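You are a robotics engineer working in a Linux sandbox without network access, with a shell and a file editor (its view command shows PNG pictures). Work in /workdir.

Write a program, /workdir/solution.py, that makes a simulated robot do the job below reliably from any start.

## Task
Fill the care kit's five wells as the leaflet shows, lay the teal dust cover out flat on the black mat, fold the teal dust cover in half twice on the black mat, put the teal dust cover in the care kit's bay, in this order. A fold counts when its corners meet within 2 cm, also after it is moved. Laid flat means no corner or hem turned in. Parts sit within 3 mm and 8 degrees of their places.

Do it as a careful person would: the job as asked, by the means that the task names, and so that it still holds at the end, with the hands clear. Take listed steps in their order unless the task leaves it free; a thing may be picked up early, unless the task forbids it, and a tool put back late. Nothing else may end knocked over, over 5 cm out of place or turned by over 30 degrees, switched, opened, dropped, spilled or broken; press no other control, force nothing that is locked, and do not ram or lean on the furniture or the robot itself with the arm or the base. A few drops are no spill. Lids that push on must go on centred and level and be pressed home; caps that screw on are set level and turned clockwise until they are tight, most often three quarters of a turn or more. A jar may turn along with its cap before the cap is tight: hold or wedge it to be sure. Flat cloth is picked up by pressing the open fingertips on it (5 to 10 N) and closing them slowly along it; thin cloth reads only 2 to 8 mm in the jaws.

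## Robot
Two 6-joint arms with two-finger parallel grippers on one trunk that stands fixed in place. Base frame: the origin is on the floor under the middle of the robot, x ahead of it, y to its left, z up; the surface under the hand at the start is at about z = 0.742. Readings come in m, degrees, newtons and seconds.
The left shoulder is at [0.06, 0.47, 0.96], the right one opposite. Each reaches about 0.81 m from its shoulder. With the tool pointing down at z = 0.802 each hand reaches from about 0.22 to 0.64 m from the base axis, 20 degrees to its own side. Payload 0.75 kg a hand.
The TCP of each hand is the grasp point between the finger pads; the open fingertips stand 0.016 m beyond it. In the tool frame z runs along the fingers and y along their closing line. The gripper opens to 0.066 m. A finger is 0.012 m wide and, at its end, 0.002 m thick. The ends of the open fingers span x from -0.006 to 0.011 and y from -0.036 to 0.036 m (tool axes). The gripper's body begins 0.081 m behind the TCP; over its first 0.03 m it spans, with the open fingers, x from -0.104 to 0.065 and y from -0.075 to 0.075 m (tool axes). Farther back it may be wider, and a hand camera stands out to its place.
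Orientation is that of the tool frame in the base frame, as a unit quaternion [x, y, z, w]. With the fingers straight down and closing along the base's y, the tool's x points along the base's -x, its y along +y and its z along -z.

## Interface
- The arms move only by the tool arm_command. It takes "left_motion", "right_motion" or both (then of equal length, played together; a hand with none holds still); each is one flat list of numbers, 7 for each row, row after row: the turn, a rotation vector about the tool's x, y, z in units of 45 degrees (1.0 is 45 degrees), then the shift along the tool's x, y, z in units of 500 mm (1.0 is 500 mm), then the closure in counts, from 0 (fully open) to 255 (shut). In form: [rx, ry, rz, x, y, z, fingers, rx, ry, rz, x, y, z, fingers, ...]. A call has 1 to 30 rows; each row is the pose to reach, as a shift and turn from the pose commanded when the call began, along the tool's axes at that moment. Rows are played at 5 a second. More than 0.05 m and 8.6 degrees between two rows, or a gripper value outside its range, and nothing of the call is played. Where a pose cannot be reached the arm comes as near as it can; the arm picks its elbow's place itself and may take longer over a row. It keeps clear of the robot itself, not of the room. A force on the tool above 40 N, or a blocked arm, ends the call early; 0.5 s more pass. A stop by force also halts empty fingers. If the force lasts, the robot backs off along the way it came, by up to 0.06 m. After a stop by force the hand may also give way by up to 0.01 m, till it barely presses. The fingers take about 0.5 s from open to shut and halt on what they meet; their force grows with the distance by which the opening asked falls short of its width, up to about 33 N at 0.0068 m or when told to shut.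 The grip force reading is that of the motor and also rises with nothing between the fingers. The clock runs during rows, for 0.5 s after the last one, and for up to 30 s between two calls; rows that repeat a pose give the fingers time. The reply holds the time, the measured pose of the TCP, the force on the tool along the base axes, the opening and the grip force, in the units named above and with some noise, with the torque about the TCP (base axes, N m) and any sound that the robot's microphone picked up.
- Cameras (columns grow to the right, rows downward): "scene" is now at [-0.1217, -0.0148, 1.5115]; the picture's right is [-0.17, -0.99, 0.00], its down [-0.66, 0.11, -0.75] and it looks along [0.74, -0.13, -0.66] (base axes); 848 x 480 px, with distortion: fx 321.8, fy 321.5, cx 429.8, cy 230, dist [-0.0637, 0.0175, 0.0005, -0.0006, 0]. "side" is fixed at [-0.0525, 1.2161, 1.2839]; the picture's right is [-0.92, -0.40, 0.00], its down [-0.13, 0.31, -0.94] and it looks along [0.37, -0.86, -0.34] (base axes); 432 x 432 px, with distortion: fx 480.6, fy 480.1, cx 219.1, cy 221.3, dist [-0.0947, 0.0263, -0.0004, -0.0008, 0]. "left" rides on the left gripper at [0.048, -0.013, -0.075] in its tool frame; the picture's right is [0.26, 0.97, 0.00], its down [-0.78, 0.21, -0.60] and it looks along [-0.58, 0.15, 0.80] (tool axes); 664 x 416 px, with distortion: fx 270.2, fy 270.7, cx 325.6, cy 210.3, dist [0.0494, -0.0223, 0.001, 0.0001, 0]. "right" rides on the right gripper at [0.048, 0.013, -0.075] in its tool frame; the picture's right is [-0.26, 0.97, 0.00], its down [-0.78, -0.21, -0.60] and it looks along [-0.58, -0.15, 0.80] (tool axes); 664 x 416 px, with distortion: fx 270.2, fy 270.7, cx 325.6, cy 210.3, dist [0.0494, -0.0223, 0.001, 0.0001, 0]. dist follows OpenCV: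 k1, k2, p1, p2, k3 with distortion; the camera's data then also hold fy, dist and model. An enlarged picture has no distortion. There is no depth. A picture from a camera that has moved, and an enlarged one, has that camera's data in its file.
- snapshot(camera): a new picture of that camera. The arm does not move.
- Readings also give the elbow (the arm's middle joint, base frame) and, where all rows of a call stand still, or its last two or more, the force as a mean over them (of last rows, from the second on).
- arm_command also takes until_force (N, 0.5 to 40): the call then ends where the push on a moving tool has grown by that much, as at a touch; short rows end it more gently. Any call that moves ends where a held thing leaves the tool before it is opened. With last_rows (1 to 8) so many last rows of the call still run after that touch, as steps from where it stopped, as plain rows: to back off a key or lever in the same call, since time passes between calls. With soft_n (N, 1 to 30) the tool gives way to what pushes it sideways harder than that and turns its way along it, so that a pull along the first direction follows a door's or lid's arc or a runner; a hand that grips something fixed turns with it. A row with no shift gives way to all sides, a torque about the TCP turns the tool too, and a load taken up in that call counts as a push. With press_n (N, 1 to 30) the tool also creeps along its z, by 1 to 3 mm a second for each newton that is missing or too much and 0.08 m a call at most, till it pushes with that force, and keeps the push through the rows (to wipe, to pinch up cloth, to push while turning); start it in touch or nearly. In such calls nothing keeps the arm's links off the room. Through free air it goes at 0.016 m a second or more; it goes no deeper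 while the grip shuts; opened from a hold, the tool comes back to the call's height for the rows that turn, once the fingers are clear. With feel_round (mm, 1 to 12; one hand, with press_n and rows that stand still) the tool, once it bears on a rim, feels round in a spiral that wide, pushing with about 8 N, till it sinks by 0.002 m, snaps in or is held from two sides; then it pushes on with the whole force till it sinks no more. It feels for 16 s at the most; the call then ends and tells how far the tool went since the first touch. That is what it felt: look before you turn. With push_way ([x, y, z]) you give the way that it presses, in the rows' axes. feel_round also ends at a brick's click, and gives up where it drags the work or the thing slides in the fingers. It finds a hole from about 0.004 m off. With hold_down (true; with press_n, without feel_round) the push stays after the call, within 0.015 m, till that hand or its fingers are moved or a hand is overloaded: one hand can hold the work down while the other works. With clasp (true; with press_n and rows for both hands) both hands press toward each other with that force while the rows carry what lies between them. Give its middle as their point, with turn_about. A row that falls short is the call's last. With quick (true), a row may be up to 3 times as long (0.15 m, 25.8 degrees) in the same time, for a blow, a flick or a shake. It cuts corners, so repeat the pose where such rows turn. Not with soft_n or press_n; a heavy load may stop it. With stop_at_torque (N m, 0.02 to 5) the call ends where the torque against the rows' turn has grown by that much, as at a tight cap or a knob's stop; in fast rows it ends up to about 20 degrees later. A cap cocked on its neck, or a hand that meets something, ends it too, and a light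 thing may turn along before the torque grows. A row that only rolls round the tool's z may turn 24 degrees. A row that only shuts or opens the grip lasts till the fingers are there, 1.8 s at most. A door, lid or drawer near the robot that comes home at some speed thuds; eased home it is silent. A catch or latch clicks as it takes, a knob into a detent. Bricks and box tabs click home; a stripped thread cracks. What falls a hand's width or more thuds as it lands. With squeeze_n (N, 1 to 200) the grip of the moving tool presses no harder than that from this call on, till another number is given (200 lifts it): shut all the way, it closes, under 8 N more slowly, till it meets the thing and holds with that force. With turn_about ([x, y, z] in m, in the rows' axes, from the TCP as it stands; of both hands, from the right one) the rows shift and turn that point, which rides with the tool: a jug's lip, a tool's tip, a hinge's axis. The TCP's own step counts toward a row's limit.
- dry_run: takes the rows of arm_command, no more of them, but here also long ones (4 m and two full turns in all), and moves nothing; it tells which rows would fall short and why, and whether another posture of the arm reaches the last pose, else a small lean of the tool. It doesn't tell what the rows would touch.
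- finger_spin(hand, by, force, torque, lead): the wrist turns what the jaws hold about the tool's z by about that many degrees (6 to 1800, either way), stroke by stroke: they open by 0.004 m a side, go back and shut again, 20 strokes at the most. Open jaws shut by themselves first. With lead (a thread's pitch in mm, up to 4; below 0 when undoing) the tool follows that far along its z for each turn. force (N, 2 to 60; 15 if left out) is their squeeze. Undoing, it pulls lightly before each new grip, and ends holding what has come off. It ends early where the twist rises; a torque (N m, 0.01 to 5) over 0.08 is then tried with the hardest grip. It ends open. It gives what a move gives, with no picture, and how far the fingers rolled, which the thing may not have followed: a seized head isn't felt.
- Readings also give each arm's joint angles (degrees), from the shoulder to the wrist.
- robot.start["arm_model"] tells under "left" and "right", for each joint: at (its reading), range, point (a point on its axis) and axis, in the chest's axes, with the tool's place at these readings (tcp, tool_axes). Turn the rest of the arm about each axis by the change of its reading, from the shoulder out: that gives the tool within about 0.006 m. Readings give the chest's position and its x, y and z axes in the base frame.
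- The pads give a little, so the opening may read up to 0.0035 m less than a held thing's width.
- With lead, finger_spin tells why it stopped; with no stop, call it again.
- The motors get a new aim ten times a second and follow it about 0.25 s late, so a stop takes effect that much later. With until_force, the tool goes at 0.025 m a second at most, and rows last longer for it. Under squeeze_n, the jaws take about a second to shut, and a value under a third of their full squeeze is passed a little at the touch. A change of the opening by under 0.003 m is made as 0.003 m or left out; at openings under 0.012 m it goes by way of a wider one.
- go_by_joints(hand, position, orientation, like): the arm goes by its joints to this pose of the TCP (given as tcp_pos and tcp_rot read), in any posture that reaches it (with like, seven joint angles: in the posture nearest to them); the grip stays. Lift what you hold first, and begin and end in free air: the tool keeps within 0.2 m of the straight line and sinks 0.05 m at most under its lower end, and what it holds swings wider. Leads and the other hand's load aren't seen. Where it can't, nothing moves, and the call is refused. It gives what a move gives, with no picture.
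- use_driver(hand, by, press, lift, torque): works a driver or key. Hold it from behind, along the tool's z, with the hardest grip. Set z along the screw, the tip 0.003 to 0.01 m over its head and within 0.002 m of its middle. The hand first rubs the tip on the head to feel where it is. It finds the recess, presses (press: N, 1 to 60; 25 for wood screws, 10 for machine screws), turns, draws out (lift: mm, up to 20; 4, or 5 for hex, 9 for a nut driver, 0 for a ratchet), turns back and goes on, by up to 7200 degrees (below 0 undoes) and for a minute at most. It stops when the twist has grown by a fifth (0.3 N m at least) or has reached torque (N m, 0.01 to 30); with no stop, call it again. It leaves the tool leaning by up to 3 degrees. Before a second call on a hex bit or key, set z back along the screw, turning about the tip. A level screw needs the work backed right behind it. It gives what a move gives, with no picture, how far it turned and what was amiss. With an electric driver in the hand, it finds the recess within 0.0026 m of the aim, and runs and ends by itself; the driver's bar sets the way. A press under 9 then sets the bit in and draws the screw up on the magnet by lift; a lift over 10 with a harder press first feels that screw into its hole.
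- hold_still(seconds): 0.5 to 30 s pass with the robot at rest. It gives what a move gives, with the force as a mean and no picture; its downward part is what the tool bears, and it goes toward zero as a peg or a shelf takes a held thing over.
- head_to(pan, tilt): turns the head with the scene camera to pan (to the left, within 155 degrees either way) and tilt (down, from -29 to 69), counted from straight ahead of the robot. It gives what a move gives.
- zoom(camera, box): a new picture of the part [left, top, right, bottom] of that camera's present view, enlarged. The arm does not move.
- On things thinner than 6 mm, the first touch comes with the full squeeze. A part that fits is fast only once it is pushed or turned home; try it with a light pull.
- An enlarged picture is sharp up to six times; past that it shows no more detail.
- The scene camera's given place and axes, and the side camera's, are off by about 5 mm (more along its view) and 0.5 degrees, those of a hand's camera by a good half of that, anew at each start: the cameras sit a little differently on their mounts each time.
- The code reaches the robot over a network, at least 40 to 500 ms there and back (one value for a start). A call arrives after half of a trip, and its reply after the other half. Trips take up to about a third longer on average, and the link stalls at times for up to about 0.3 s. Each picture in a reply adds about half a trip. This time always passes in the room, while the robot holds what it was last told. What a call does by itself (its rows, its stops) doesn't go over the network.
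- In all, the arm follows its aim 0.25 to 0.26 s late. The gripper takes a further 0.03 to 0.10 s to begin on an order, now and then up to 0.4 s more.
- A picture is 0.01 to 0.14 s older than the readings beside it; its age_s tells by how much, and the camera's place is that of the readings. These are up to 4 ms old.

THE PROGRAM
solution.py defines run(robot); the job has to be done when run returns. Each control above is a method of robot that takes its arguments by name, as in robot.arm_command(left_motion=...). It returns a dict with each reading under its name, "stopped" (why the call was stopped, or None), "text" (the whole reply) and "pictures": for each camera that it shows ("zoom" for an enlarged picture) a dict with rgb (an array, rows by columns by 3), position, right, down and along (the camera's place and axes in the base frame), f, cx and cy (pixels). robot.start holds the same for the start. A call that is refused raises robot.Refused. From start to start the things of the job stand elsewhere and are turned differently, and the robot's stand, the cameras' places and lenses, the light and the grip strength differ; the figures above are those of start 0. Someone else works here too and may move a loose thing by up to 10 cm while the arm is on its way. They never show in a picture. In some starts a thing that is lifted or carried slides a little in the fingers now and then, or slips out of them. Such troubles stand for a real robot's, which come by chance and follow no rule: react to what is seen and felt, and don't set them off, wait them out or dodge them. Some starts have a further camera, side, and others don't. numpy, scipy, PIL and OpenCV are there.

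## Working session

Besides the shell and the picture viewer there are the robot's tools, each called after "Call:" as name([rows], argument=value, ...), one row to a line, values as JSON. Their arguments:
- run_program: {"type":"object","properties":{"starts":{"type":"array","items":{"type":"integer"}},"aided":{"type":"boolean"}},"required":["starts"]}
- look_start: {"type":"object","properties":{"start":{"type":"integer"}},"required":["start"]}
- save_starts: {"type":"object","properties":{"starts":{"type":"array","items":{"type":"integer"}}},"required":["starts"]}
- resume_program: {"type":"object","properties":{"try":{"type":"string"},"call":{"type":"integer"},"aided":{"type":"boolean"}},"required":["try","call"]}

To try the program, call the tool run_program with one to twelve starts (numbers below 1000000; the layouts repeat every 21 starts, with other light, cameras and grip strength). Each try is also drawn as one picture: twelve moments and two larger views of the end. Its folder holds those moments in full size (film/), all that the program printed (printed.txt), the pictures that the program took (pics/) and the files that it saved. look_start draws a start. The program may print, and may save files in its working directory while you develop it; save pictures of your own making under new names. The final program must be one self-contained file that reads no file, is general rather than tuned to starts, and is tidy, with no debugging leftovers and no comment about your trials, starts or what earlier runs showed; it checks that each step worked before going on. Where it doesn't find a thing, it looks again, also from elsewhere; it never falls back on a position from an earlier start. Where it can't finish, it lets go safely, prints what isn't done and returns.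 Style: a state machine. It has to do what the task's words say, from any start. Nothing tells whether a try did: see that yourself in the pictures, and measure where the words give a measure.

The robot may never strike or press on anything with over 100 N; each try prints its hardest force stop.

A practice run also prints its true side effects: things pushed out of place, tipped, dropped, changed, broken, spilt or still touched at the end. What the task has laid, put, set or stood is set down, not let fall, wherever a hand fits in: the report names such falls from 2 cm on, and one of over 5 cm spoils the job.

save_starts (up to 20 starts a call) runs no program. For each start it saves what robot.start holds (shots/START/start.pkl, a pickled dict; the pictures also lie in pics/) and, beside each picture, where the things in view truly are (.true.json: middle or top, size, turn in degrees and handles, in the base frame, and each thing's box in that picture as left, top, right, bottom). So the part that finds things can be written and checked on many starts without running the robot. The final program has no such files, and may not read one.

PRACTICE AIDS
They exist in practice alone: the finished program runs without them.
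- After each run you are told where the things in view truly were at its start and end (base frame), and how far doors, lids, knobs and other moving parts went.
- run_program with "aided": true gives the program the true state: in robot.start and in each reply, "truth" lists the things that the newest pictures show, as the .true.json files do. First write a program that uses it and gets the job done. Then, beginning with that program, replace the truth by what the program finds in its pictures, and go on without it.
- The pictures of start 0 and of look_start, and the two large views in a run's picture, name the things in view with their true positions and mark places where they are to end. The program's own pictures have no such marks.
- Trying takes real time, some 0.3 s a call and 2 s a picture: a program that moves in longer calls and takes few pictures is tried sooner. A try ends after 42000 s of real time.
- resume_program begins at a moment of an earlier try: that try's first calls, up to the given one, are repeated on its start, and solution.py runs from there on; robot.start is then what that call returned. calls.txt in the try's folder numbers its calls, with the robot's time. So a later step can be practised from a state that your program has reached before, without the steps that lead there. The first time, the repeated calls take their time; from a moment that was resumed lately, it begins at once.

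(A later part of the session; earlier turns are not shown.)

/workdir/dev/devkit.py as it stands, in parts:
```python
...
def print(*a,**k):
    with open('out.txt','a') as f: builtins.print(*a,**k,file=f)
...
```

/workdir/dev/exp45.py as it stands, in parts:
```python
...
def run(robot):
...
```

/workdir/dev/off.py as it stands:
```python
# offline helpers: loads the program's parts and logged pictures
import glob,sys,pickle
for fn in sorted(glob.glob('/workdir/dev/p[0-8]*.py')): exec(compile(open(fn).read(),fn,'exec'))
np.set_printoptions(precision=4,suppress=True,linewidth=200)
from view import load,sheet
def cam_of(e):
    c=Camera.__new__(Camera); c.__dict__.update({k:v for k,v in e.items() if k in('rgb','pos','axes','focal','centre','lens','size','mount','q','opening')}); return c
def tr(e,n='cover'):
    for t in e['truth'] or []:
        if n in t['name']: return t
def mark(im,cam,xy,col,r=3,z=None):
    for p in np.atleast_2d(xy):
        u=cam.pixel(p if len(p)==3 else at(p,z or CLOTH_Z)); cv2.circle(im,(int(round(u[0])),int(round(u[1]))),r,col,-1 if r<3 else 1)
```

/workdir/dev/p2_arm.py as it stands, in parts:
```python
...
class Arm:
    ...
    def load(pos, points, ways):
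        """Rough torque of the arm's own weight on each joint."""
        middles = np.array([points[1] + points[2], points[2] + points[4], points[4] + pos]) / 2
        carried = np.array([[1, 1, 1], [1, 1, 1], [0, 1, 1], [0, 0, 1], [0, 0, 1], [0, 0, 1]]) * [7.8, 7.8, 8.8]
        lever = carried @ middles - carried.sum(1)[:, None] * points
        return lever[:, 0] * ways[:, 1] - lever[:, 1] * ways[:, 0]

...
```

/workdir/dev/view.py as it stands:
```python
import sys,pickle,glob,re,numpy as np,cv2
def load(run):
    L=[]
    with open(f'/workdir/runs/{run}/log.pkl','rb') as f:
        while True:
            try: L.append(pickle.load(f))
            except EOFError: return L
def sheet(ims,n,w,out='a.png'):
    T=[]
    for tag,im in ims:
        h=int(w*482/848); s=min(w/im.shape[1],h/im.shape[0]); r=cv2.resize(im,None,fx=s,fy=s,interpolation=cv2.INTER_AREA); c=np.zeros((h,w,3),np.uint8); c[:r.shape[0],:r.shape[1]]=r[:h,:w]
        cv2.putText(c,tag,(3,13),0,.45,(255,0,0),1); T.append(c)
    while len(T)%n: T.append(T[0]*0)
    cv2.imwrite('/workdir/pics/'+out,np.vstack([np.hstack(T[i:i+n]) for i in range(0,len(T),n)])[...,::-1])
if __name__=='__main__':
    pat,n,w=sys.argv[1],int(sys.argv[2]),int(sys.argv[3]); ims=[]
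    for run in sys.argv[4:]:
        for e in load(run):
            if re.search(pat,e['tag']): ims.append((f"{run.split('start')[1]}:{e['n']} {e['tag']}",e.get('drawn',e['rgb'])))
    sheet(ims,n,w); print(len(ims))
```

```bash
cd /workdir; for s in 1 3 7 8; do echo "=== $s"; sed -n '/== STATE fold_once/,$p' runs/096_start$s/out.txt | grep -v '^SEE\|rect\|  kit\|shut tip\|corner .* moved' | sed 's/(the readings.*//; s/the force on the tool passed its limit//' | cut -c1-180; done
```

```text
=== 1
== STATE fold_once 247 t 456
  FLAT [({3: [3, -1, 13]}, [8.0, 1.0]), ({2: [-30, -2, 29]}, [-4.0, 5.0]), ({1: [1, 1, 1]}, [-1.0, 2.0]), ({0: [5, -2, 1]}, [4.0, -2.0])]
  STROKE left out 30 az -60 tilt 12 steep 6 corners {2: [-25, 14, 22]}
  STROKE right out -40 az 50 tilt 20 steep 6 corners {1: [0, 1, 1]}
    lifted left w 1.9 z 26 {2: [-1, 14, 47]}
    lifted right w 0.0 z 29 {1: [29, -1, 1]}
  STROKE right out -40 az 50 tilt 20 steep 6 corners {1: [9, 0, 1]}
    lifted right w 1.9 z 29 {1: [10, 8, 22]}
    landed left tip [ 25. -21.   9.] {2: [35, -9, 26], 3: [0, -3, 14]}
    landed right tip [29. 17.  8.] {0: [5, 0, 1], 1: [35, 30, 5]}
    open left tip [ 4. -3. 68.] {2: [16, -5, 13], 3: [0, -2, 13]}
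    open right tip [ 5.  4. 68.] {0: [5, 0, 1], 1: [24, 27, 19]}
    ironed left tip [ 14. -15.  48.] {2: [9, -2, 8], 3: [-1, -2, 11]}
    ironed right tip [18. 10. 49.] {0: [5, 0, 1], 1: [6, 14, 19]}
== STATE fold_twice 280 t 521
G strip     n282 t527 top 0.761 rel [[-16, -220, 1], [-15, -207, 19], [20, 214, 8], [10, 214, 11]] max 436 plan 435 sides [ 23 422  10 435] w [64.6, 64.8]
  STROKE left out 122 az 32 tilt -12 steep 12 corners {2: [-8, -7, 8], 3: [-3, 2, 11]}
    lifted left w 2.4 z 28 {2: [-2, -4, 41], 3: [-1, 1, 38]}
   left behind 0.0
    landed right tip [23. 28. 13.] {0: [6, 0, 1], 1: [4, 11, 16], 2: [22, 30, 24], 3: [21, 32, 20]}
    open right tip [ 4.  9. 72.] {0: [6, 0, 1], 1: [4, 10, 16], 2: [15, -2, 13], 3: [14, 12, 13]}
    ironed right tip [20.  5. 53.] {0: [6, 0, 1], 1: [5, 11, 17], 2: [24, -5, 9], 3: [22, 10, 9]}
== STATE stow 306 t 567
G packet    n308 t574 top 0.777 rel [[-8, -4, 1], [-9, 7, 17], [10, -9, 9], [8, 6, 9]] max 26 plan 25 sides [19 26 15 20] w [64.8, 64.8]
  STROKE right out -140 az -50 tilt 0 steep 12 corners {0: [-8, 1, 1], 1: [-14, -9, 16], 2: [-19, 16, 9], 3: [-27, 4, 8]}
   [stopped] 313 stopped in row 10 (right hand):  at 40 N 
   [stopped] 314 stopped in row 4 (right hand):  at 43 N 
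    lifted right w 1.9 z 28 {0: [31, 2, 1], 1: [0, -7, 33], 2: [6, 15, 31], 3: [0, 0, 30]}
   left behind 0.6444444444444445
  STROKE right out -140 az -50 tilt 0 steep 12 corners {0: [-8, 1, 1], 1: [-32, -4, 20], 2: [-25, 17, 9], 3: [-32, 3, 8]}
   [stopped] 324 stopped in row 9 (right hand):  at 40 N 
   [stopped] 325 stopped in row 6 (right hand):  at 40 N 
   [stopped] 326 stopped in row 4 (right hand):  at 40 N 
    lifted right w 2.2 z 29 {0: [30, 1, 1], 1: [0, 1, 40], 2: [7, 20, 28], 3: [0, 2, 36]}
   left behind 0.6333333333333333
  STROKE right out -140 az -50 tilt 0 steep 12 corners {0: [-9, 0, 1], 1: [-26, -2, 26], 2: [-25, 23, 4], 3: [-30, 2, 9]}
   [stopped] 336 stopped in row 9 (right hand):  at 41 N 
   [stopped] 337 stopped in row 7 (right hand):  at 40 N 
   [stopped] 338 stopped in row 3 (right hand):  at 40 N 
   [stopped] 339 stopped in row 3 (right hand):  at 45 N 
    lifted right w 1.7 z 27 {0: [29, 0, 1], 1: [0, 4, 40], 2: [11, 22, 21], 3: [-1, 1, 25]}
   left behind 0.6333333333333333
  STROKE right out -140 az -50 tilt 0 steep 12 corners {0: [-9, 0, 1], 1: [-13, -3, 25], 2: [-19, 24, 6], 3: [-42, 2, 4]}
   [stopped] 349 stopped in row 9 (right hand):  at 44 N 
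   [stopped] 350 stopped in row 5 (right hand):  at 40 N 
   [stopped] 351 stopped in row 3 (right hand):  at 48 N 
    lifted right w 1.7 z 27 {0: [31, 0, 1], 1: [-1, 0, 48], 2: [-1, 26, 31], 3: [-8, 0, 26]}
   left behind 0.6333333333333333
  STROKE right out -140 az -50 tilt 0 steep 12 corners {0: [-9, 0, 1], 1: [1, -3, 6], 2: [-19, 26, 2], 3: [-51, 2, 5]}
   [stopped] 361 stopped in row 9 (right hand):  at 43 N 
    lifted right w 1.9 z 29 {0: [28, 0, 1], 1: [0, -2, 47], 2: [0, 28, 28], 3: [-17, 1, 20]}
TROUBLE the fingers do not get hold of all the layers
== END recover 366 655.4
=== 3
== STATE fold_once 343 t 646
  FLAT [({1: [5, 3, 1]}, [5.0, 1.0]), ({0: [-12, 8, 19]}, [-0.0, 4.0]), ({3: [-17, 4, 21]}, [-1.0, -1.0]), ({2: [4, -1, 3]}, [4.0, -1.0])]
  STROKE left out 32 az -58 tilt 32 steep 6 corners {0: [-6, 13, 19]}
  STROKE right out -38 az 52 tilt 8 steep 6 corners {3: [-16, -7, 19]}
    lifted left w 11.5 z 29 {0: [6, 12, 45]}
    lifted right w 1.8 z 27 {3: [-1, 1, 47]}
    landed left tip [ 27. -20.   9.] {0: [21, -26, 35], 1: [3, 1, 1]}
    landed right tip [28. 17.  8.] {2: [4, 0, 3], 3: [25, 20, 26]}
    open left tip [ 4. -2. 69.] {0: [6, -17, 15], 1: [3, 1, 1]}
    open right tip [ 2.  2. 69.] {2: [4, 0, 3], 3: [9, 14, 11]}
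    ironed left tip [ 16. -11.  48.] {0: [4, -14, 8], 1: [3, 1, 1]}
    ironed right tip [19.  7. 50.] {2: [4, 0, 3], 3: [10, 13, 9]}
== STATE fold_twice 368 t 688
G strip     n370 t693 top 0.777 rel [[13, 200, 8], [12, 214, 1], [-16, -214, 3], [-10, -200, 9]] max 429 plan 429 sides [ 17 429  16 401] w [64.4, 64.9]
  STROKE right out 140 az 50 tilt 36 steep 12 corners {0: [-12, 9, 7], 1: [-2, -2, 1]}
    lifted right w 0.0 z 33 {0: [13, 7, 4], 1: [20, -2, 12]}
  STROKE right out 140 az 50 tilt 36 steep 12 corners {0: [-21, 4, 3], 1: [-13, -2, 11]}
    lifted right w 1.4 z 33 {0: [-2, 1, 29], 1: [0, -5, 39]}
   left behind 0.0
    landed right tip [30. 20. 12.] {1: [33, 13, 14], 2: [3, 1, 4], 3: [8, 13, 3]}
    open right tip [ 5.  5. 72.] {1: [24, 12, 7], 2: [3, 1, 3], 3: [9, 13, 6]}
    ironed right tip [19.  5. 53.] {1: [24, 12, 7], 2: [3, 1, 3], 3: [9, 13, 6]}
== STATE stow 403 t 751
G packet    n405 t756 top 0.785 rel [[28, 112, 9], [3, -34, 7], [-18, -45, 3], [-12, -33, 6]] max 164 plan 164 sides [148  24  14 150] w [64.4, 65.3]
  STROKE right out -122 az -32 tilt -16 steep 12 corners {1: [-23, 14, 7], 2: [-3, 2, 3], 3: [-16, 1, 6]}
    lifted right w 2.3 z 32 {1: [-1, 17, 37], 2: [1, 4, 36], 3: [1, 4, 42]}
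   left behind 0.0
    laid {0: [-139, -37, 10], 1: [-24, -24, 10], 2: [1, 4, 20], 3: [-1, -1, 25]}
BAY open 0.25 top 0.804 [[0.478, -0.466, 0.752], [0.569, -0.538, 0.751], [0.619, -0.559, 0.751], [0.612, -0.551, 0.755]] sides [0.116 0.054 0.011 0.159] diag [0.169 0.045]
G bay       n422 t785 top 0.804 rel [[-92, 63, 10], [-1, -9, 9], [49, -30, 9], [42, -22, 13]] max 169 plan 169 sides [116  54  11 159] w [64.4, 29.9]
== END None 422 785.4
=== 7
== STATE fold_once 245 t 494
  FLAT [({1: [9, -5, 2]}, [13.0, 4.0]), ({0: [-15, 17, 21]}, [4.0, 17.0]), ({3: [-16, 7, 17]}, [-1.0, 2.0]), ({2: [3, 2, 1]}, [2.0, 2.0])]
  STROKE left out 33 az -57 tilt 36 steep 6 corners {0: [-2, 16, 13]}
  STROKE right out -37 az 53 tilt 8 steep 6 corners {3: [-17, -4, 17]}
    lifted left w 2.2 z 30 {0: [0, 18, 32]}
    lifted right w 1.8 z 34 {3: [0, 0, 54]}
    landed left tip [ 30. -19.   9.] {0: [37, -10, 22], 1: [7, -11, 2]}
    landed right tip [29. 20. 10.] {2: [2, 2, 1], 3: [26, 24, 29]}
    open left tip [ 7. -2. 70.] {0: [16, 1, 24], 1: [5, -11, 2]}
    open right tip [ 5.  8. 73.] {2: [2, 2, 1], 3: [11, 13, 12]}
    ironed left tip [ 16. -12.  49.] {0: [-5, -1, 15], 1: [5, -11, 1]}
    ironed right tip [20. 12. 53.] {2: [2, 2, 1], 3: [10, 13, 11]}
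== STATE fold_twice 270 t 538
G strip     n272 t543 top 0.768 rel [[5, 209, 15], [15, 199, 1], [-14, -209, 1], [-6, -198, 11]] max 419 plan 418 sides [ 20 409  17 407] w [65.3, 64.8]
  STROKE right out 133 az 43 tilt 32 steep 12 corners {0: [0, 4, 14], 1: [-14, 4, 1]}
    lifted right w 3.5 z 38 {0: [2, 16, 44], 1: [1, 4, 34]}
   left behind 0.0
    landed right tip [28. 26. 15.] {0: [21, 36, 29], 1: [19, 34, 10], 2: [2, 1, 1], 3: [10, 13, 14]}
    open right tip [ 7. 11. 79.] {0: [-1, 5, 21], 1: [17, 31, 18], 2: [2, 1, 1], 3: [9, 11, 9]}
    ironed right tip [20. 10. 55.] {0: [-11, 4, 2], 1: [11, 30, 13], 2: [2, 1, 1], 3: [8, 10, 3]}
== STATE stow 298 t 596
G packet    n300 t601 top 0.782 rel [[-14, -7, 2], [9, 19, 13], [-1, -10, 1], [6, -1, 3]] max 36 plan 34 sides [36 33 11 20] w [65.3, 64.6]
  STROKE right out -121 az -31 tilt -16 steep 18 corners {0: [2, -11, 5], 1: [-42, -8, 7], 2: [-3, 0, 1], 3: [-14, 0, 2]}
    lifted right w 2.9 z 36 {0: [2, -5, 35], 1: [-6, -5, 24], 2: [38, -1, 1], 3: [24, 3, 7]}
   left behind 0.8111111111111111
  STROKE right out -121 az -31 tilt -16 steep 18 corners {0: [-34, -33, 17], 1: [-55, -6, 8], 2: [-5, -1, 1], 3: [-18, 3, 7]}
    lifted right w 2.6 z 38 {0: [6, -38, 40], 1: [-9, 0, 27], 2: [31, -3, 5], 3: [1, 2, 44]}
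   left behind 0.5944444444444444
  STROKE right out -121 az -31 tilt -16 steep 18 corners {0: [-12, -27, 1], 1: [-52, 2, 9], 2: [-12, -3, 2], 3: [-14, 5, 4]}
    lifted right w 2.2 z 35 {0: [11, -28, 31], 1: [-6, 9, 26], 2: [31, -3, 3], 3: [26, 6, 7]}
   left behind 0.6166666666666667
  STROKE right out -121 az -31 tilt -16 steep 18 corners {0: [-7, -21, 1], 1: [-51, 9, 8], 2: [-12, -3, 1], 3: [-17, 7, 5]}
    lifted right w 2.3 z 37 {0: [8, -27, 44], 1: [-8, 17, 23], 2: [30, -3, 3], 3: [27, 5, 6]}
   left behind 0.6222222222222222
  STROKE right out -121 az -31 tilt -16 steep 18 corners {0: [-4, -18, 15], 1: [-49, 17, 9], 2: [-12, -4, 1], 3: [-15, 6, 2]}
    lifted right w 3.4 z 37 {0: [2, -13, 50], 1: [-3, 18, 37], 2: [31, -4, 3], 3: [27, 6, 6]}
TROUBLE the fingers do not get hold of all the layers
== END recover 345 665.3
=== 8
== STATE fold_once 212 t 406
  FLAT [({3: [10, 4, 1]}, [9.0, 1.0]), ({2: [-32, 5, 25]}, [-4.0, 10.0]), ({1: [2, 0, 1]}, [1.0, 1.0]), ({0: [5, -1, 1]}, [4.0, -1.0])]
  STROKE left out 31 az -59 tilt 8 steep 6 corners {2: [-15, 17, 5]}
  STROKE right out -39 az 51 tilt 28 steep 6 corners {1: [1, 1, 1]}
    lifted left w 2.2 z 28 {2: [-2, 19, 44]}
    lifted right w 0.0 z 28 {1: [27, 1, 1]}
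  STROKE right out -39 az 51 tilt 28 steep 6 corners {1: [5, 1, 1]}
    lifted right w 2.5 z 28 {1: [1, 6, 24]}
    landed left tip [ 25. -21.   8.] {2: [36, -9, 26], 3: [8, 1, 2]}
    landed right tip [31. 19. 10.] {0: [3, 1, 1], 1: [29, 23, 3]}
    open left tip [ 3. -4. 68.] {2: [45, -15, 24], 3: [8, 1, 1]}
    open right tip [ 7.  4. 70.] {0: [3, 1, 1], 1: [47, 14, 4]}
    ironed left tip [ 13. -16.  50.] {2: [47, -11, 11], 3: [8, 1, 1]}
    ironed right tip [19. 11. 48.] {0: [3, 1, 1], 1: [47, 12, 4]}
== STATE fold_twice 245 t 474
G strip     n247 t480 top 0.763 rel [[-46, -216, 1], [-2, -205, 4], [44, 205, 11], [5, 217, 1]] max 436 plan 436 sides [ 45 413  42 436] w [65.4, 65.1]
  STROKE left out 131 az 41 tilt -12 steep 12 corners {2: [-45, -32, 4], 3: [-9, -10, 3]}
    lifted left w 2.2 z 29 {2: [-13, -31, 20], 3: [2, -9, 35]}
   left behind 0.0
    landed right tip [27. 23. 11.] {0: [3, 5, 1], 1: [49, 14, 4], 2: [59, 17, 12], 3: [33, 17, 18]}
    open right tip [ 5.  5. 73.] {0: [3, 6, 1], 1: [49, 14, 4], 2: [56, 12, 11], 3: [29, 15, 14]}
    ironed right tip [16. 13. 54.] {0: [3, 6, 1], 1: [49, 14, 4], 2: [56, 12, 10], 3: [28, 13, 13]}
== STATE stow 271 t 520
G packet    n273 t527 top 0.773 rel [[-31, -5, 1], [15, 3, 4], [22, 1, 10], [-6, 2, 13]] max 54 plan 53 sides [47  9 28 29] w [65.1, 65.1]
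  STROKE right out -139 az -49 tilt 0 steep 12 corners {0: [-8, -2, 1], 1: [-48, 22, 4], 2: [-52, 28, 9], 3: [-31, 10, 7]}
   [stopped] 278 stopped in row 9 (right hand):  at 40 N 
    lifted right w 2.8 z 27 {0: [30, -3, 1], 1: [-19, 17, 6], 2: [-21, 21, 11], 3: [-1, 10, 26]}
   left behind 0.6444444444444445
  STROKE right out -139 az -49 tilt 0 steep 12 corners {0: [-8, -2, 1], 1: [-61, 18, 3], 3: [-39, 11, 4]}
   [stopped] 288 stopped in row 8 (right hand):  at 46 N 
   [stopped] 289 stopped in row 3 (right hand):  at 43 N 
    lifted right w 2.5 z 27 {0: [30, -3, 1], 1: [-17, 22, 5], 2: [-20, 25, 13], 3: [-1, 9, 26]}
   left behind 0.65
  STROKE right out -139 az -49 tilt 0 steep 12 corners {0: [-8, -2, 1], 1: [-51, 28, 4], 2: [-63, 27, 13], 3: [-40, 12, 5]}
   [stopped] 299 stopped in row 8 (right hand):  at 46 N 
   [stopped] 300 stopped in row 3 (right hand):  at 40 N 
   [stopped] 301 stopped in row 3 (right hand):  at 48 N 
    lifted right w 8.4 z 27 {0: [26, -2, 1], 1: [-11, 37, 10], 2: [-22, 26, 16], 3: [-5, 11, 23]}
   left behind 0.6111111111111112
  STROKE right out -139 az -49 tilt 0 steep 12 corners {0: [-10, -3, 1], 1: [-41, 37, 4], 2: [-49, 29, 7], 3: [-38, 8, 4]}
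   [stopped] 311 stopped in row 9 (right hand):  at 42 N 
   [stopped] 312 stopped in row 3 (right hand):  at 45 N 
    lifted right w 2.8 z 27 {0: [26, -2, 1], 1: [-8, 37, 5], 2: [-20, 25, 14], 3: [-4, 7, 23]}
   left behind 0.5777777777777777
  STROKE right out -139 az -49 tilt 0 steep 12 corners {0: [-11, -2, 1], 1: [-53, 38, 4], 2: [-54, 30, 12], 3: [-41, 8, 4]}
   [stopped] 322 stopped in row 7 (right hand):  at 49 N 
   [stopped] 323 stopped in row 3 (right hand):  at 44 N 
   [stopped] 324 stopped in row 3 (right hand):  at 49 N 
    lifted right w 2.8 z 27 {0: [25, -3, 1], 1: [-17, 36, 7], 2: [-22, 25, 15], 3: [-4, 9, 28]}
TROUBLE the fingers do not get hold of all the layers
== END recover 329 607.4
```

```bash
cd /workdir; for s in 10 12 13; do echo "=== $s"; sed -n '/== STATE fold_once/,$p' runs/096_start$s/out.txt | grep -v '^SEE\|rect\|  kit\|shut tip\|corner .* moved' | sed 's/(the readings.*//; s/the force on the tool passed its limit//' | cut -c1-180; done
```

```text
=== 10
== STATE fold_once 240 t 497
  FLAT [({0: [4, 2, 8]}, [7.0, 1.0]), ({1: [-9, -1, 20]}, [7.0, 1.0]), ({2: [-6, 0, 15]}, [6.0, -4.0]), ({3: [7, 6, 16]}, [13.0, 1.0])]
  STROKE left out 32 az -58 tilt 32 steep 6 corners {1: [-8, 4, 20]}
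  STROKE right out -38 az 52 tilt 4 steep 6 corners {2: [-6, -4, 15]}
    lifted left w 1.7 z 28 {1: [-1, 0, 46]}
    lifted right w 1.7 z 26 {2: [0, -2, 42]}
    landed left tip [ 26. -21.   7.] {0: [5, -1, 9], 1: [21, -28, 23]}
    landed right tip [27. 17.  8.] {2: [26, 21, 24], 3: [7, 3, 16]}
    open left tip [ 4. -4. 67.] {0: [4, 0, 8], 1: [11, -13, 17]}
    open right tip [ 3.  3. 69.] {2: [10, 13, 15], 3: [5, 2, 14]}
    ironed left tip [ 16. -12.  49.] {0: [4, 0, 7], 1: [8, -8, 14]}
    ironed right tip [20.  8. 49.] {2: [9, 9, 9], 3: [5, 2, 14]}
== STATE fold_twice 265 t 542
G strip     n267 t548 top 0.759 rel [[7, 216, 7], [11, 208, 14], [-7, -209, 9], [-11, -216, 14]] max 432 plan 432 sides [ 11 417   9 432] w [65.3, 65.3]
  STROKE right out 148 az 58 tilt 36 steep 12 corners {0: [-4, -2, 7], 1: [-10, 2, 11]}
    lifted right w 1.7 z 31 {0: [26, -3, 6], 1: [0, 2, 33]}
   left behind 0.6388888888888888
  STROKE right out 148 az 58 tilt 36 steep 12 corners {0: [-9, -2, 6], 1: [-22, 1, 16]}
    lifted right w 1.7 z 30 {0: [27, -3, 7], 1: [0, 2, 34]}
   left behind 0.6166666666666667
  STROKE right out 148 az 58 tilt 36 steep 12 corners {0: [-7, 0, 6], 1: [-26, 4, 20]}
    lifted right w 1.7 z 31 {0: [21, 1, 9], 1: [0, 1, 34]}
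   left behind 0.39444444444444443
  STROKE right out 148 az 58 tilt 36 steep 12 corners {0: [-8, 3, 4], 1: [-31, 4, 21]}
    lifted right w 1.4 z 31 {0: [24, 0, 6], 1: [0, 0, 30]}
   left behind 0.5666666666666667
  STROKE right out 148 az 58 tilt 36 steep 12 corners {0: [-9, 2, 5], 1: [-25, -1, 11]}
    lifted right w 1.7 z 30 {0: [25, -2, 7], 1: [0, -1, 23]}
TROUBLE the fingers do not get hold of all the layers
== END recover 312 618.2
=== 12
== STATE fold_once 212 t 430
  FLAT [({0: [5, 5, 1]}, [5.0, 3.0]), ({1: [-25, 2, 16]}, [-12.0, 1.0]), ({2: [-4, 0, 5]}, [-6.0, -1.0]), ({3: [6, 0, 1]}, [7.0, 1.0])]
  STROKE left out 38 az -52 tilt 24 steep 6 corners {1: [-19, 17, 16]}
  STROKE right out -32 az 58 tilt 12 steep 6 corners {2: [-2, 2, 1]}
    lifted left w 1.8 z 27 {1: [-1, 10, 43]}
    lifted right w 0.0 z 26 {2: [21, -2, 1]}
  STROKE right out -32 az 58 tilt 12 steep 6 corners {2: [1, -2, 1]}
    lifted right w 2.4 z 28 {2: [1, 0, 26]}
    landed left tip [ 28. -20.   8.] {0: [5, 1, 1], 1: [29, -18, 27]}
    landed right tip [24. 21.  8.] {2: [25, 23, 7], 3: [4, -1, 1]}
    open left tip [ 4. -5. 67.] {0: [5, 1, 1], 1: [-6, -4, 1]}
    open right tip [ 3.  5. 68.] {2: [4, 12, 23], 3: [4, -1, 1]}
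    ironed left tip [ 17. -10.  47.] {0: [5, 1, 1], 1: [-10, -4, 1]}
    ironed right tip [14. 16. 49.] {2: [-3, 8, 19], 3: [4, -1, 1]}
== STATE fold_twice 245 t 501
G strip     n247 t508 top 0.761 rel [[-4, 217, 1], [-19, 211, 1], [8, -209, 19], [15, -218, 1]] max 435 plan 435 sides [ 16 421  21 435] w [64.7, 65.2]
  STROKE right out 162 az 72 tilt 24 steep 12 corners {0: [-17, -5, 1], 1: [-5, 5, 1]}
    lifted right w 2.7 z 33 {0: [19, -4, 1], 1: [0, 1, 32]}
   left behind 0.4388888888888889
  STROKE right out 162 az 72 tilt 24 steep 12 corners {0: [-14, -4, 1], 1: [-12, 2, 7]}
    lifted right w 9.9 z 31 {0: [21, -4, 1], 1: [1, 3, 34]}
   left behind 0.46111111111111114
  STROKE right out 162 az 72 tilt 24 steep 12 corners {0: [-13, -4, 1], 1: [-4, 1, 6]}
    lifted right w 2.2 z 30 {0: [7, -2, 1], 1: [0, 5, 32]}
   left behind 0.0
    landed right tip [32. 15. 13.] {1: [33, 17, 17], 2: [-3, 15, 12], 3: [19, 0, 1]}
    open right tip [ 6.  4. 75.] {1: [19, 5, 25], 2: [-5, 14, 4], 3: [19, 1, 1]}
    ironed right tip [20.  5. 52.] {1: [-7, -5, 23], 2: [-6, 13, 1], 3: [19, 1, 1]}
== STATE stow 291 t 593
G packet    n293 t598 top 0.787 rel [[-31, 165, -1], [2, -63, 23], [3, -45, 1], [28, -56, 1]] max 232 plan 230 sides [232  28  27 229] w [64.7, 64.9]
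  STROKE right out -116 az -26 tilt -16 steep 18 corners {1: [4, -6, 6], 2: [-9, -11, 1], 3: [-10, 16, 1]}
    lifted right w 2.7 z 34 {1: [19, 0, 28], 2: [23, -11, 11], 3: [14, 20, 1]}
   left behind 0.0
    laid {0: [-199, -72, 3], 1: [17, -13, 16], 2: [-372, -45, 1], 3: [-376, -6, 7]}
BAY open 0.38 top 0.783 [[0.413, -0.451, 0.745], [0.608, -0.563, 0.759], [0.308, -0.31, 0.743], [0.332, -0.28, 0.748]] sides [0.225 0.393 0.039 0.189] diag [0.176 0.395]
G bay       n310 t633 top 0.783 rel [[-2, -50, 3], [193, -162, 17], [-107, 91, 1], [-83, 121, 6]] max 395 plan 395 sides [225 393  39 189] w [64.7, 29.6]
== END None 310 632.9
=== 13
== STATE fold_once 264 t 439
  FLAT [({2: [6, 4, 4]}, [7.0, 3.0]), ({3: [-13, -2, 25]}, [10.0, 6.0]), ({0: [2, 3, 10]}, [9.0, 1.0]), ({1: [3, 4, 1]}, [3.0, 4.0])]
  STROKE left out 34 az -56 tilt 4 steep 6 corners {3: [-13, 14, 19]}
  STROKE right out -44 az 46 tilt 28 steep 6 corners {0: [0, 2, 10]}
    lifted left w 3.9 z 26 {3: [2, 11, 42]}
    lifted right w 1.8 z 28 {0: [1, 8, 41]}
    landed left tip [ 25. -21.   7.] {2: [3, 0, 5], 3: [31, -14, 24]}
    landed right tip [25. 25. 10.] {0: [15, 34, 16], 1: [3, 4, 1]}
    open left tip [ 3. -5. 67.] {2: [3, 0, 4], 3: [6, -1, 5]}
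    open right tip [ 4.  5. 70.] {0: [-30, 21, -1], 1: [3, 4, 1]}
    ironed left tip [ 14. -15.  48.] {2: [3, 0, 1], 3: [6, 1, 2]}
    ironed right tip [16. 12. 46.] {0: [-30, 18, -1], 1: [3, 4, 1]}
== STATE fold_twice 290 t 488
G strip     n292 t494 top 0.759 rel [[-27, -206, -1], [6, -221, 1], [10, 214, 1], [13, 214, 2]] max 436 plan 436 sides [ 36 435   3 423] w [64.5, 65.0]
  STROKE left out 134 az 44 tilt -16 steep 12 corners {2: [-9, -9, 1], 3: [-10, -12, 2]}
    lifted left w 2.1 z 29 {2: [19, -8, 6], 3: [1, -9, 36]}
   left behind 0.25555555555555554
  STROKE left out 134 az 44 tilt -16 steep 12 corners {2: [-16, -9, 2], 3: [-13, -9, 10]}
    lifted left w 3.1 z 29 {2: [18, -9, 5], 3: [2, -9, 36]}
   left behind 0.2222222222222222
  STROKE left out 134 az 44 tilt -16 steep 12 corners {2: [-15, -8, 2], 3: [-12, -8, 9]}
    lifted left w 2.3 z 31 {2: [19, -8, 4], 3: [2, -8, 37]}
   left behind 0.25
  STROKE left out 134 az 44 tilt -16 steep 12 corners {2: [-16, -8, 2], 3: [-11, -6, 10]}
    lifted left w 3.6 z 30 {2: [19, -9, 4], 3: [2, -5, 36]}
   left behind 0.2388888888888889
  STROKE left out 134 az 44 tilt -16 steep 12 corners {2: [-16, -8, 2], 3: [-9, -6, 7]}
    lifted left w 2.3 z 30 {2: [18, -8, 3], 3: [1, -8, 35]}
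TROUBLE the fingers do not get hold of all the layers
== END recover 336 553.5
```

```bash
cd /workdir/dev; python3 - <<'E'
from off import *
ims=[]
for run,lo,hi in(('096_start13',292,312),('096_start10',267,287),('096_start7',300,320),('096_start12',247,275)):
    k=0
    for e in load(run):
        if lo<=e['n']<=hi and e['tag'][:4] in('shut','lift') and k<4:
            im=e['rgb'][20:230,170:500]; ims.append((f"{run[9:]}:{e['n']} {e['tag']}",cv2.resize(im,None,fx=2,fy=2,interpolation=cv2.INTER_CUBIC))); k+=1
sheet(ims,4,480); print(len(ims))
E
```

```text
16
```

View /workdir/pics/a.png

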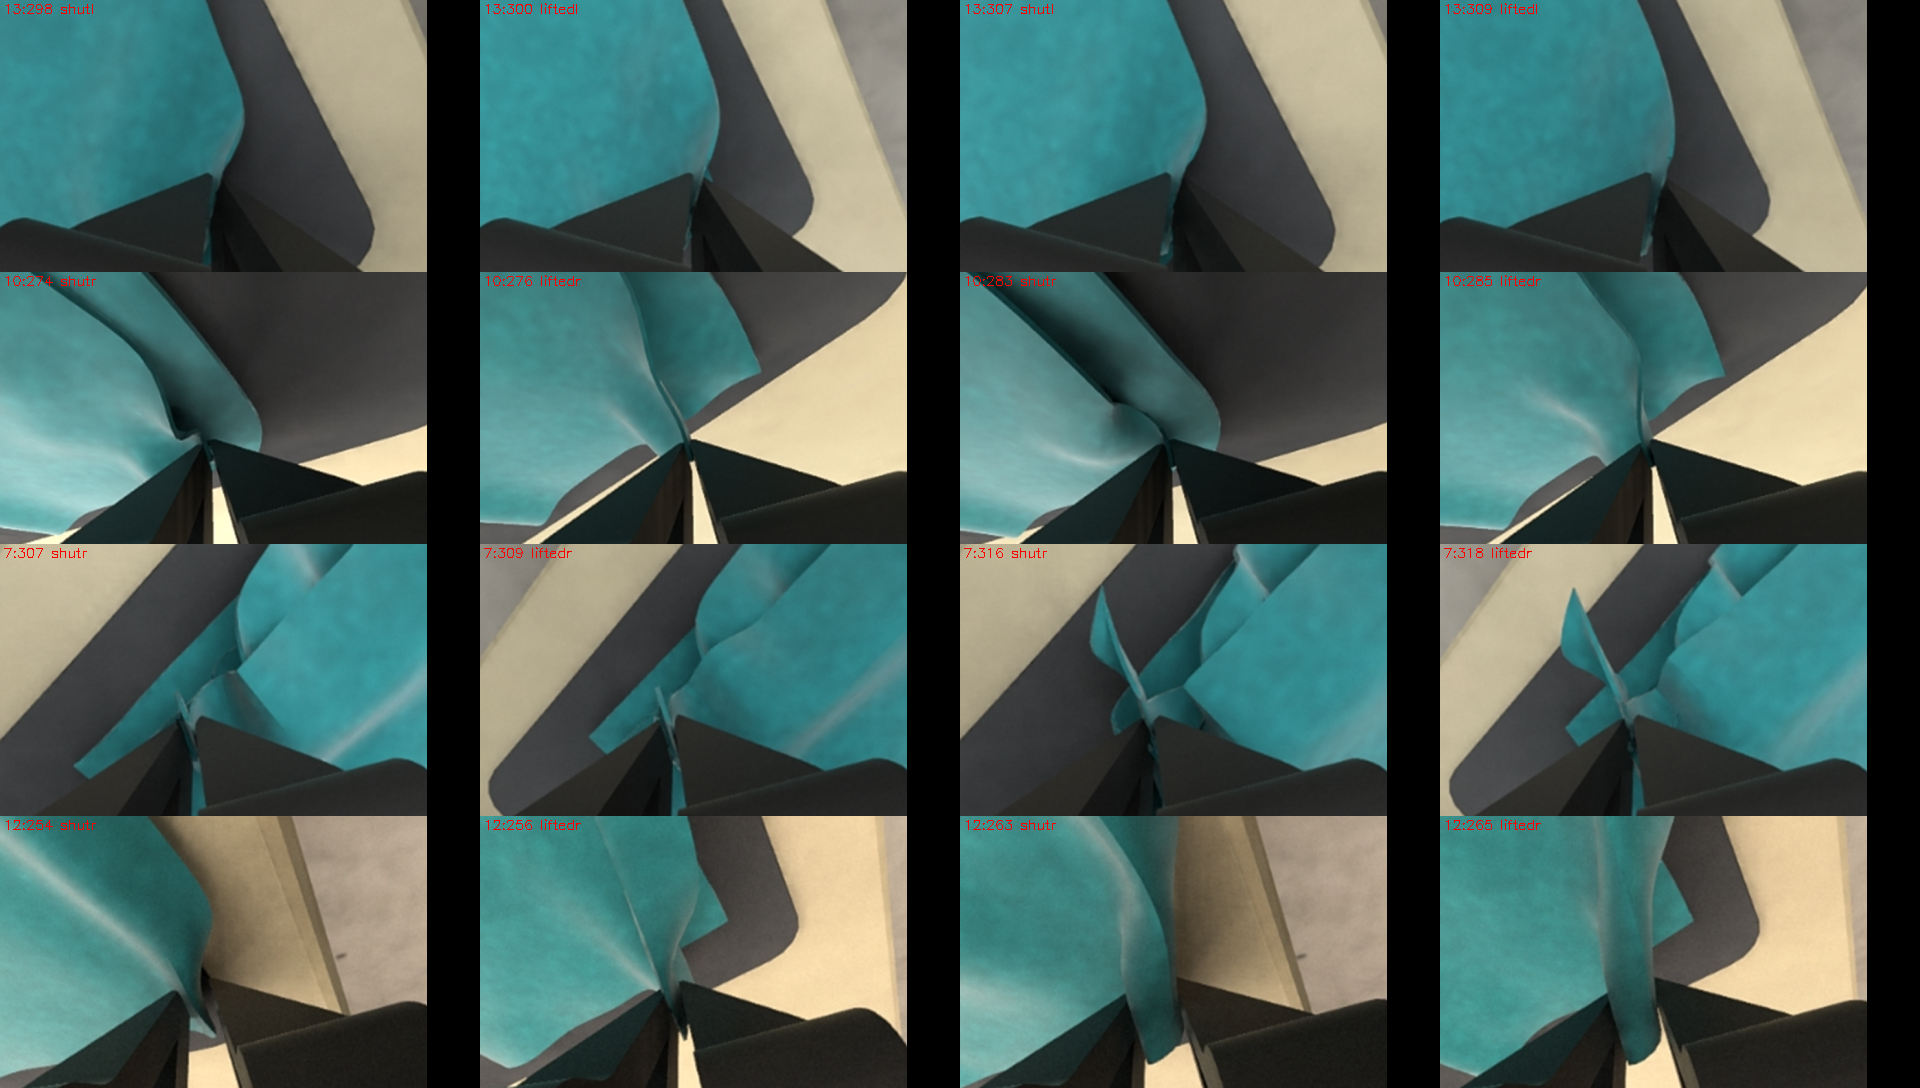

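```bash
cd /workdir; for s in 1 2 3 4 6 7 8 11 12; do echo -n "$s stops $(sed -n '/== STATE stow/,$p' runs/096_start$s/out.txt | grep -c stopped) "; grep '^SEE packet' runs/096_start$s/out.txt | cut -c1-140; done; cd dev; python3 view.py '^strip$' 4 480 096_start{1,2,3,4,6,7,8,10,11,12,13}
```

```text
1 stops 13 SEE packet 308 open 0.26 top 0.777 [[0.282, -0.119, 0.743], [0.281, -0.108, 0.759], [0.3, -0.124, 0.751], [0.298, -0.109, 0.751]] sides [0.0
2 stops 4 SEE packet 315 open 0.25 top 0.780 [[0.295, -0.357, 0.745], [0.293, -0.337, 0.749], [0.291, -0.365, 0.745], [0.303, -0.349, 0.756]] sides [0
3 stops 0 SEE packet 405 open 0.27 top 0.785 [[0.346, -0.118, 0.751], [0.321, -0.264, 0.749], [0.3, -0.275, 0.745], [0.306, -0.263, 0.748]] sides [0.1
4 stops 2 SEE packet 282 open 0.26 top 0.783 [[0.313, -0.276, 0.755], [0.308, -0.261, 0.77], [0.294, -0.273, 0.745], [0.301, -0.264, 0.748]] sides [0.
6 stops 0 SEE packet 345 open 0.24 top 0.789 [[0.335, -0.101, 0.754], [0.317, -0.097, 0.743], [0.327, -0.07, 0.764], [0.324, -0.081, 0.768]] sides [0.
7 stops 0 SEE packet 300 open 0.25 top 0.782 [[0.286, -0.273, 0.744], [0.308, -0.247, 0.755], [0.299, -0.276, 0.743], [0.305, -0.267, 0.745]] sides [0
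8 stops 11 SEE packet 273 open 0.21 top 0.773 [[0.283, -0.069, 0.743], [0.329, -0.061, 0.746], [0.336, -0.063, 0.752], [0.308, -0.062, 0.755]] sides [0
11 stops 0 SEE packet 277 open 0.25 top 0.788 [[0.323, -0.275, 0.75], [0.299, -0.266, 0.759], [0.292, -0.274, 0.745], [0.295, -0.268, 0.753]] sides [0.
12 stops 0 SEE packet 293 open 0.31 top 0.787 [[0.263, -0.074, 0.741], [0.296, -0.302, 0.765], [0.297, -0.284, 0.743], [0.322, -0.295, 0.743]] sides [0
11
```

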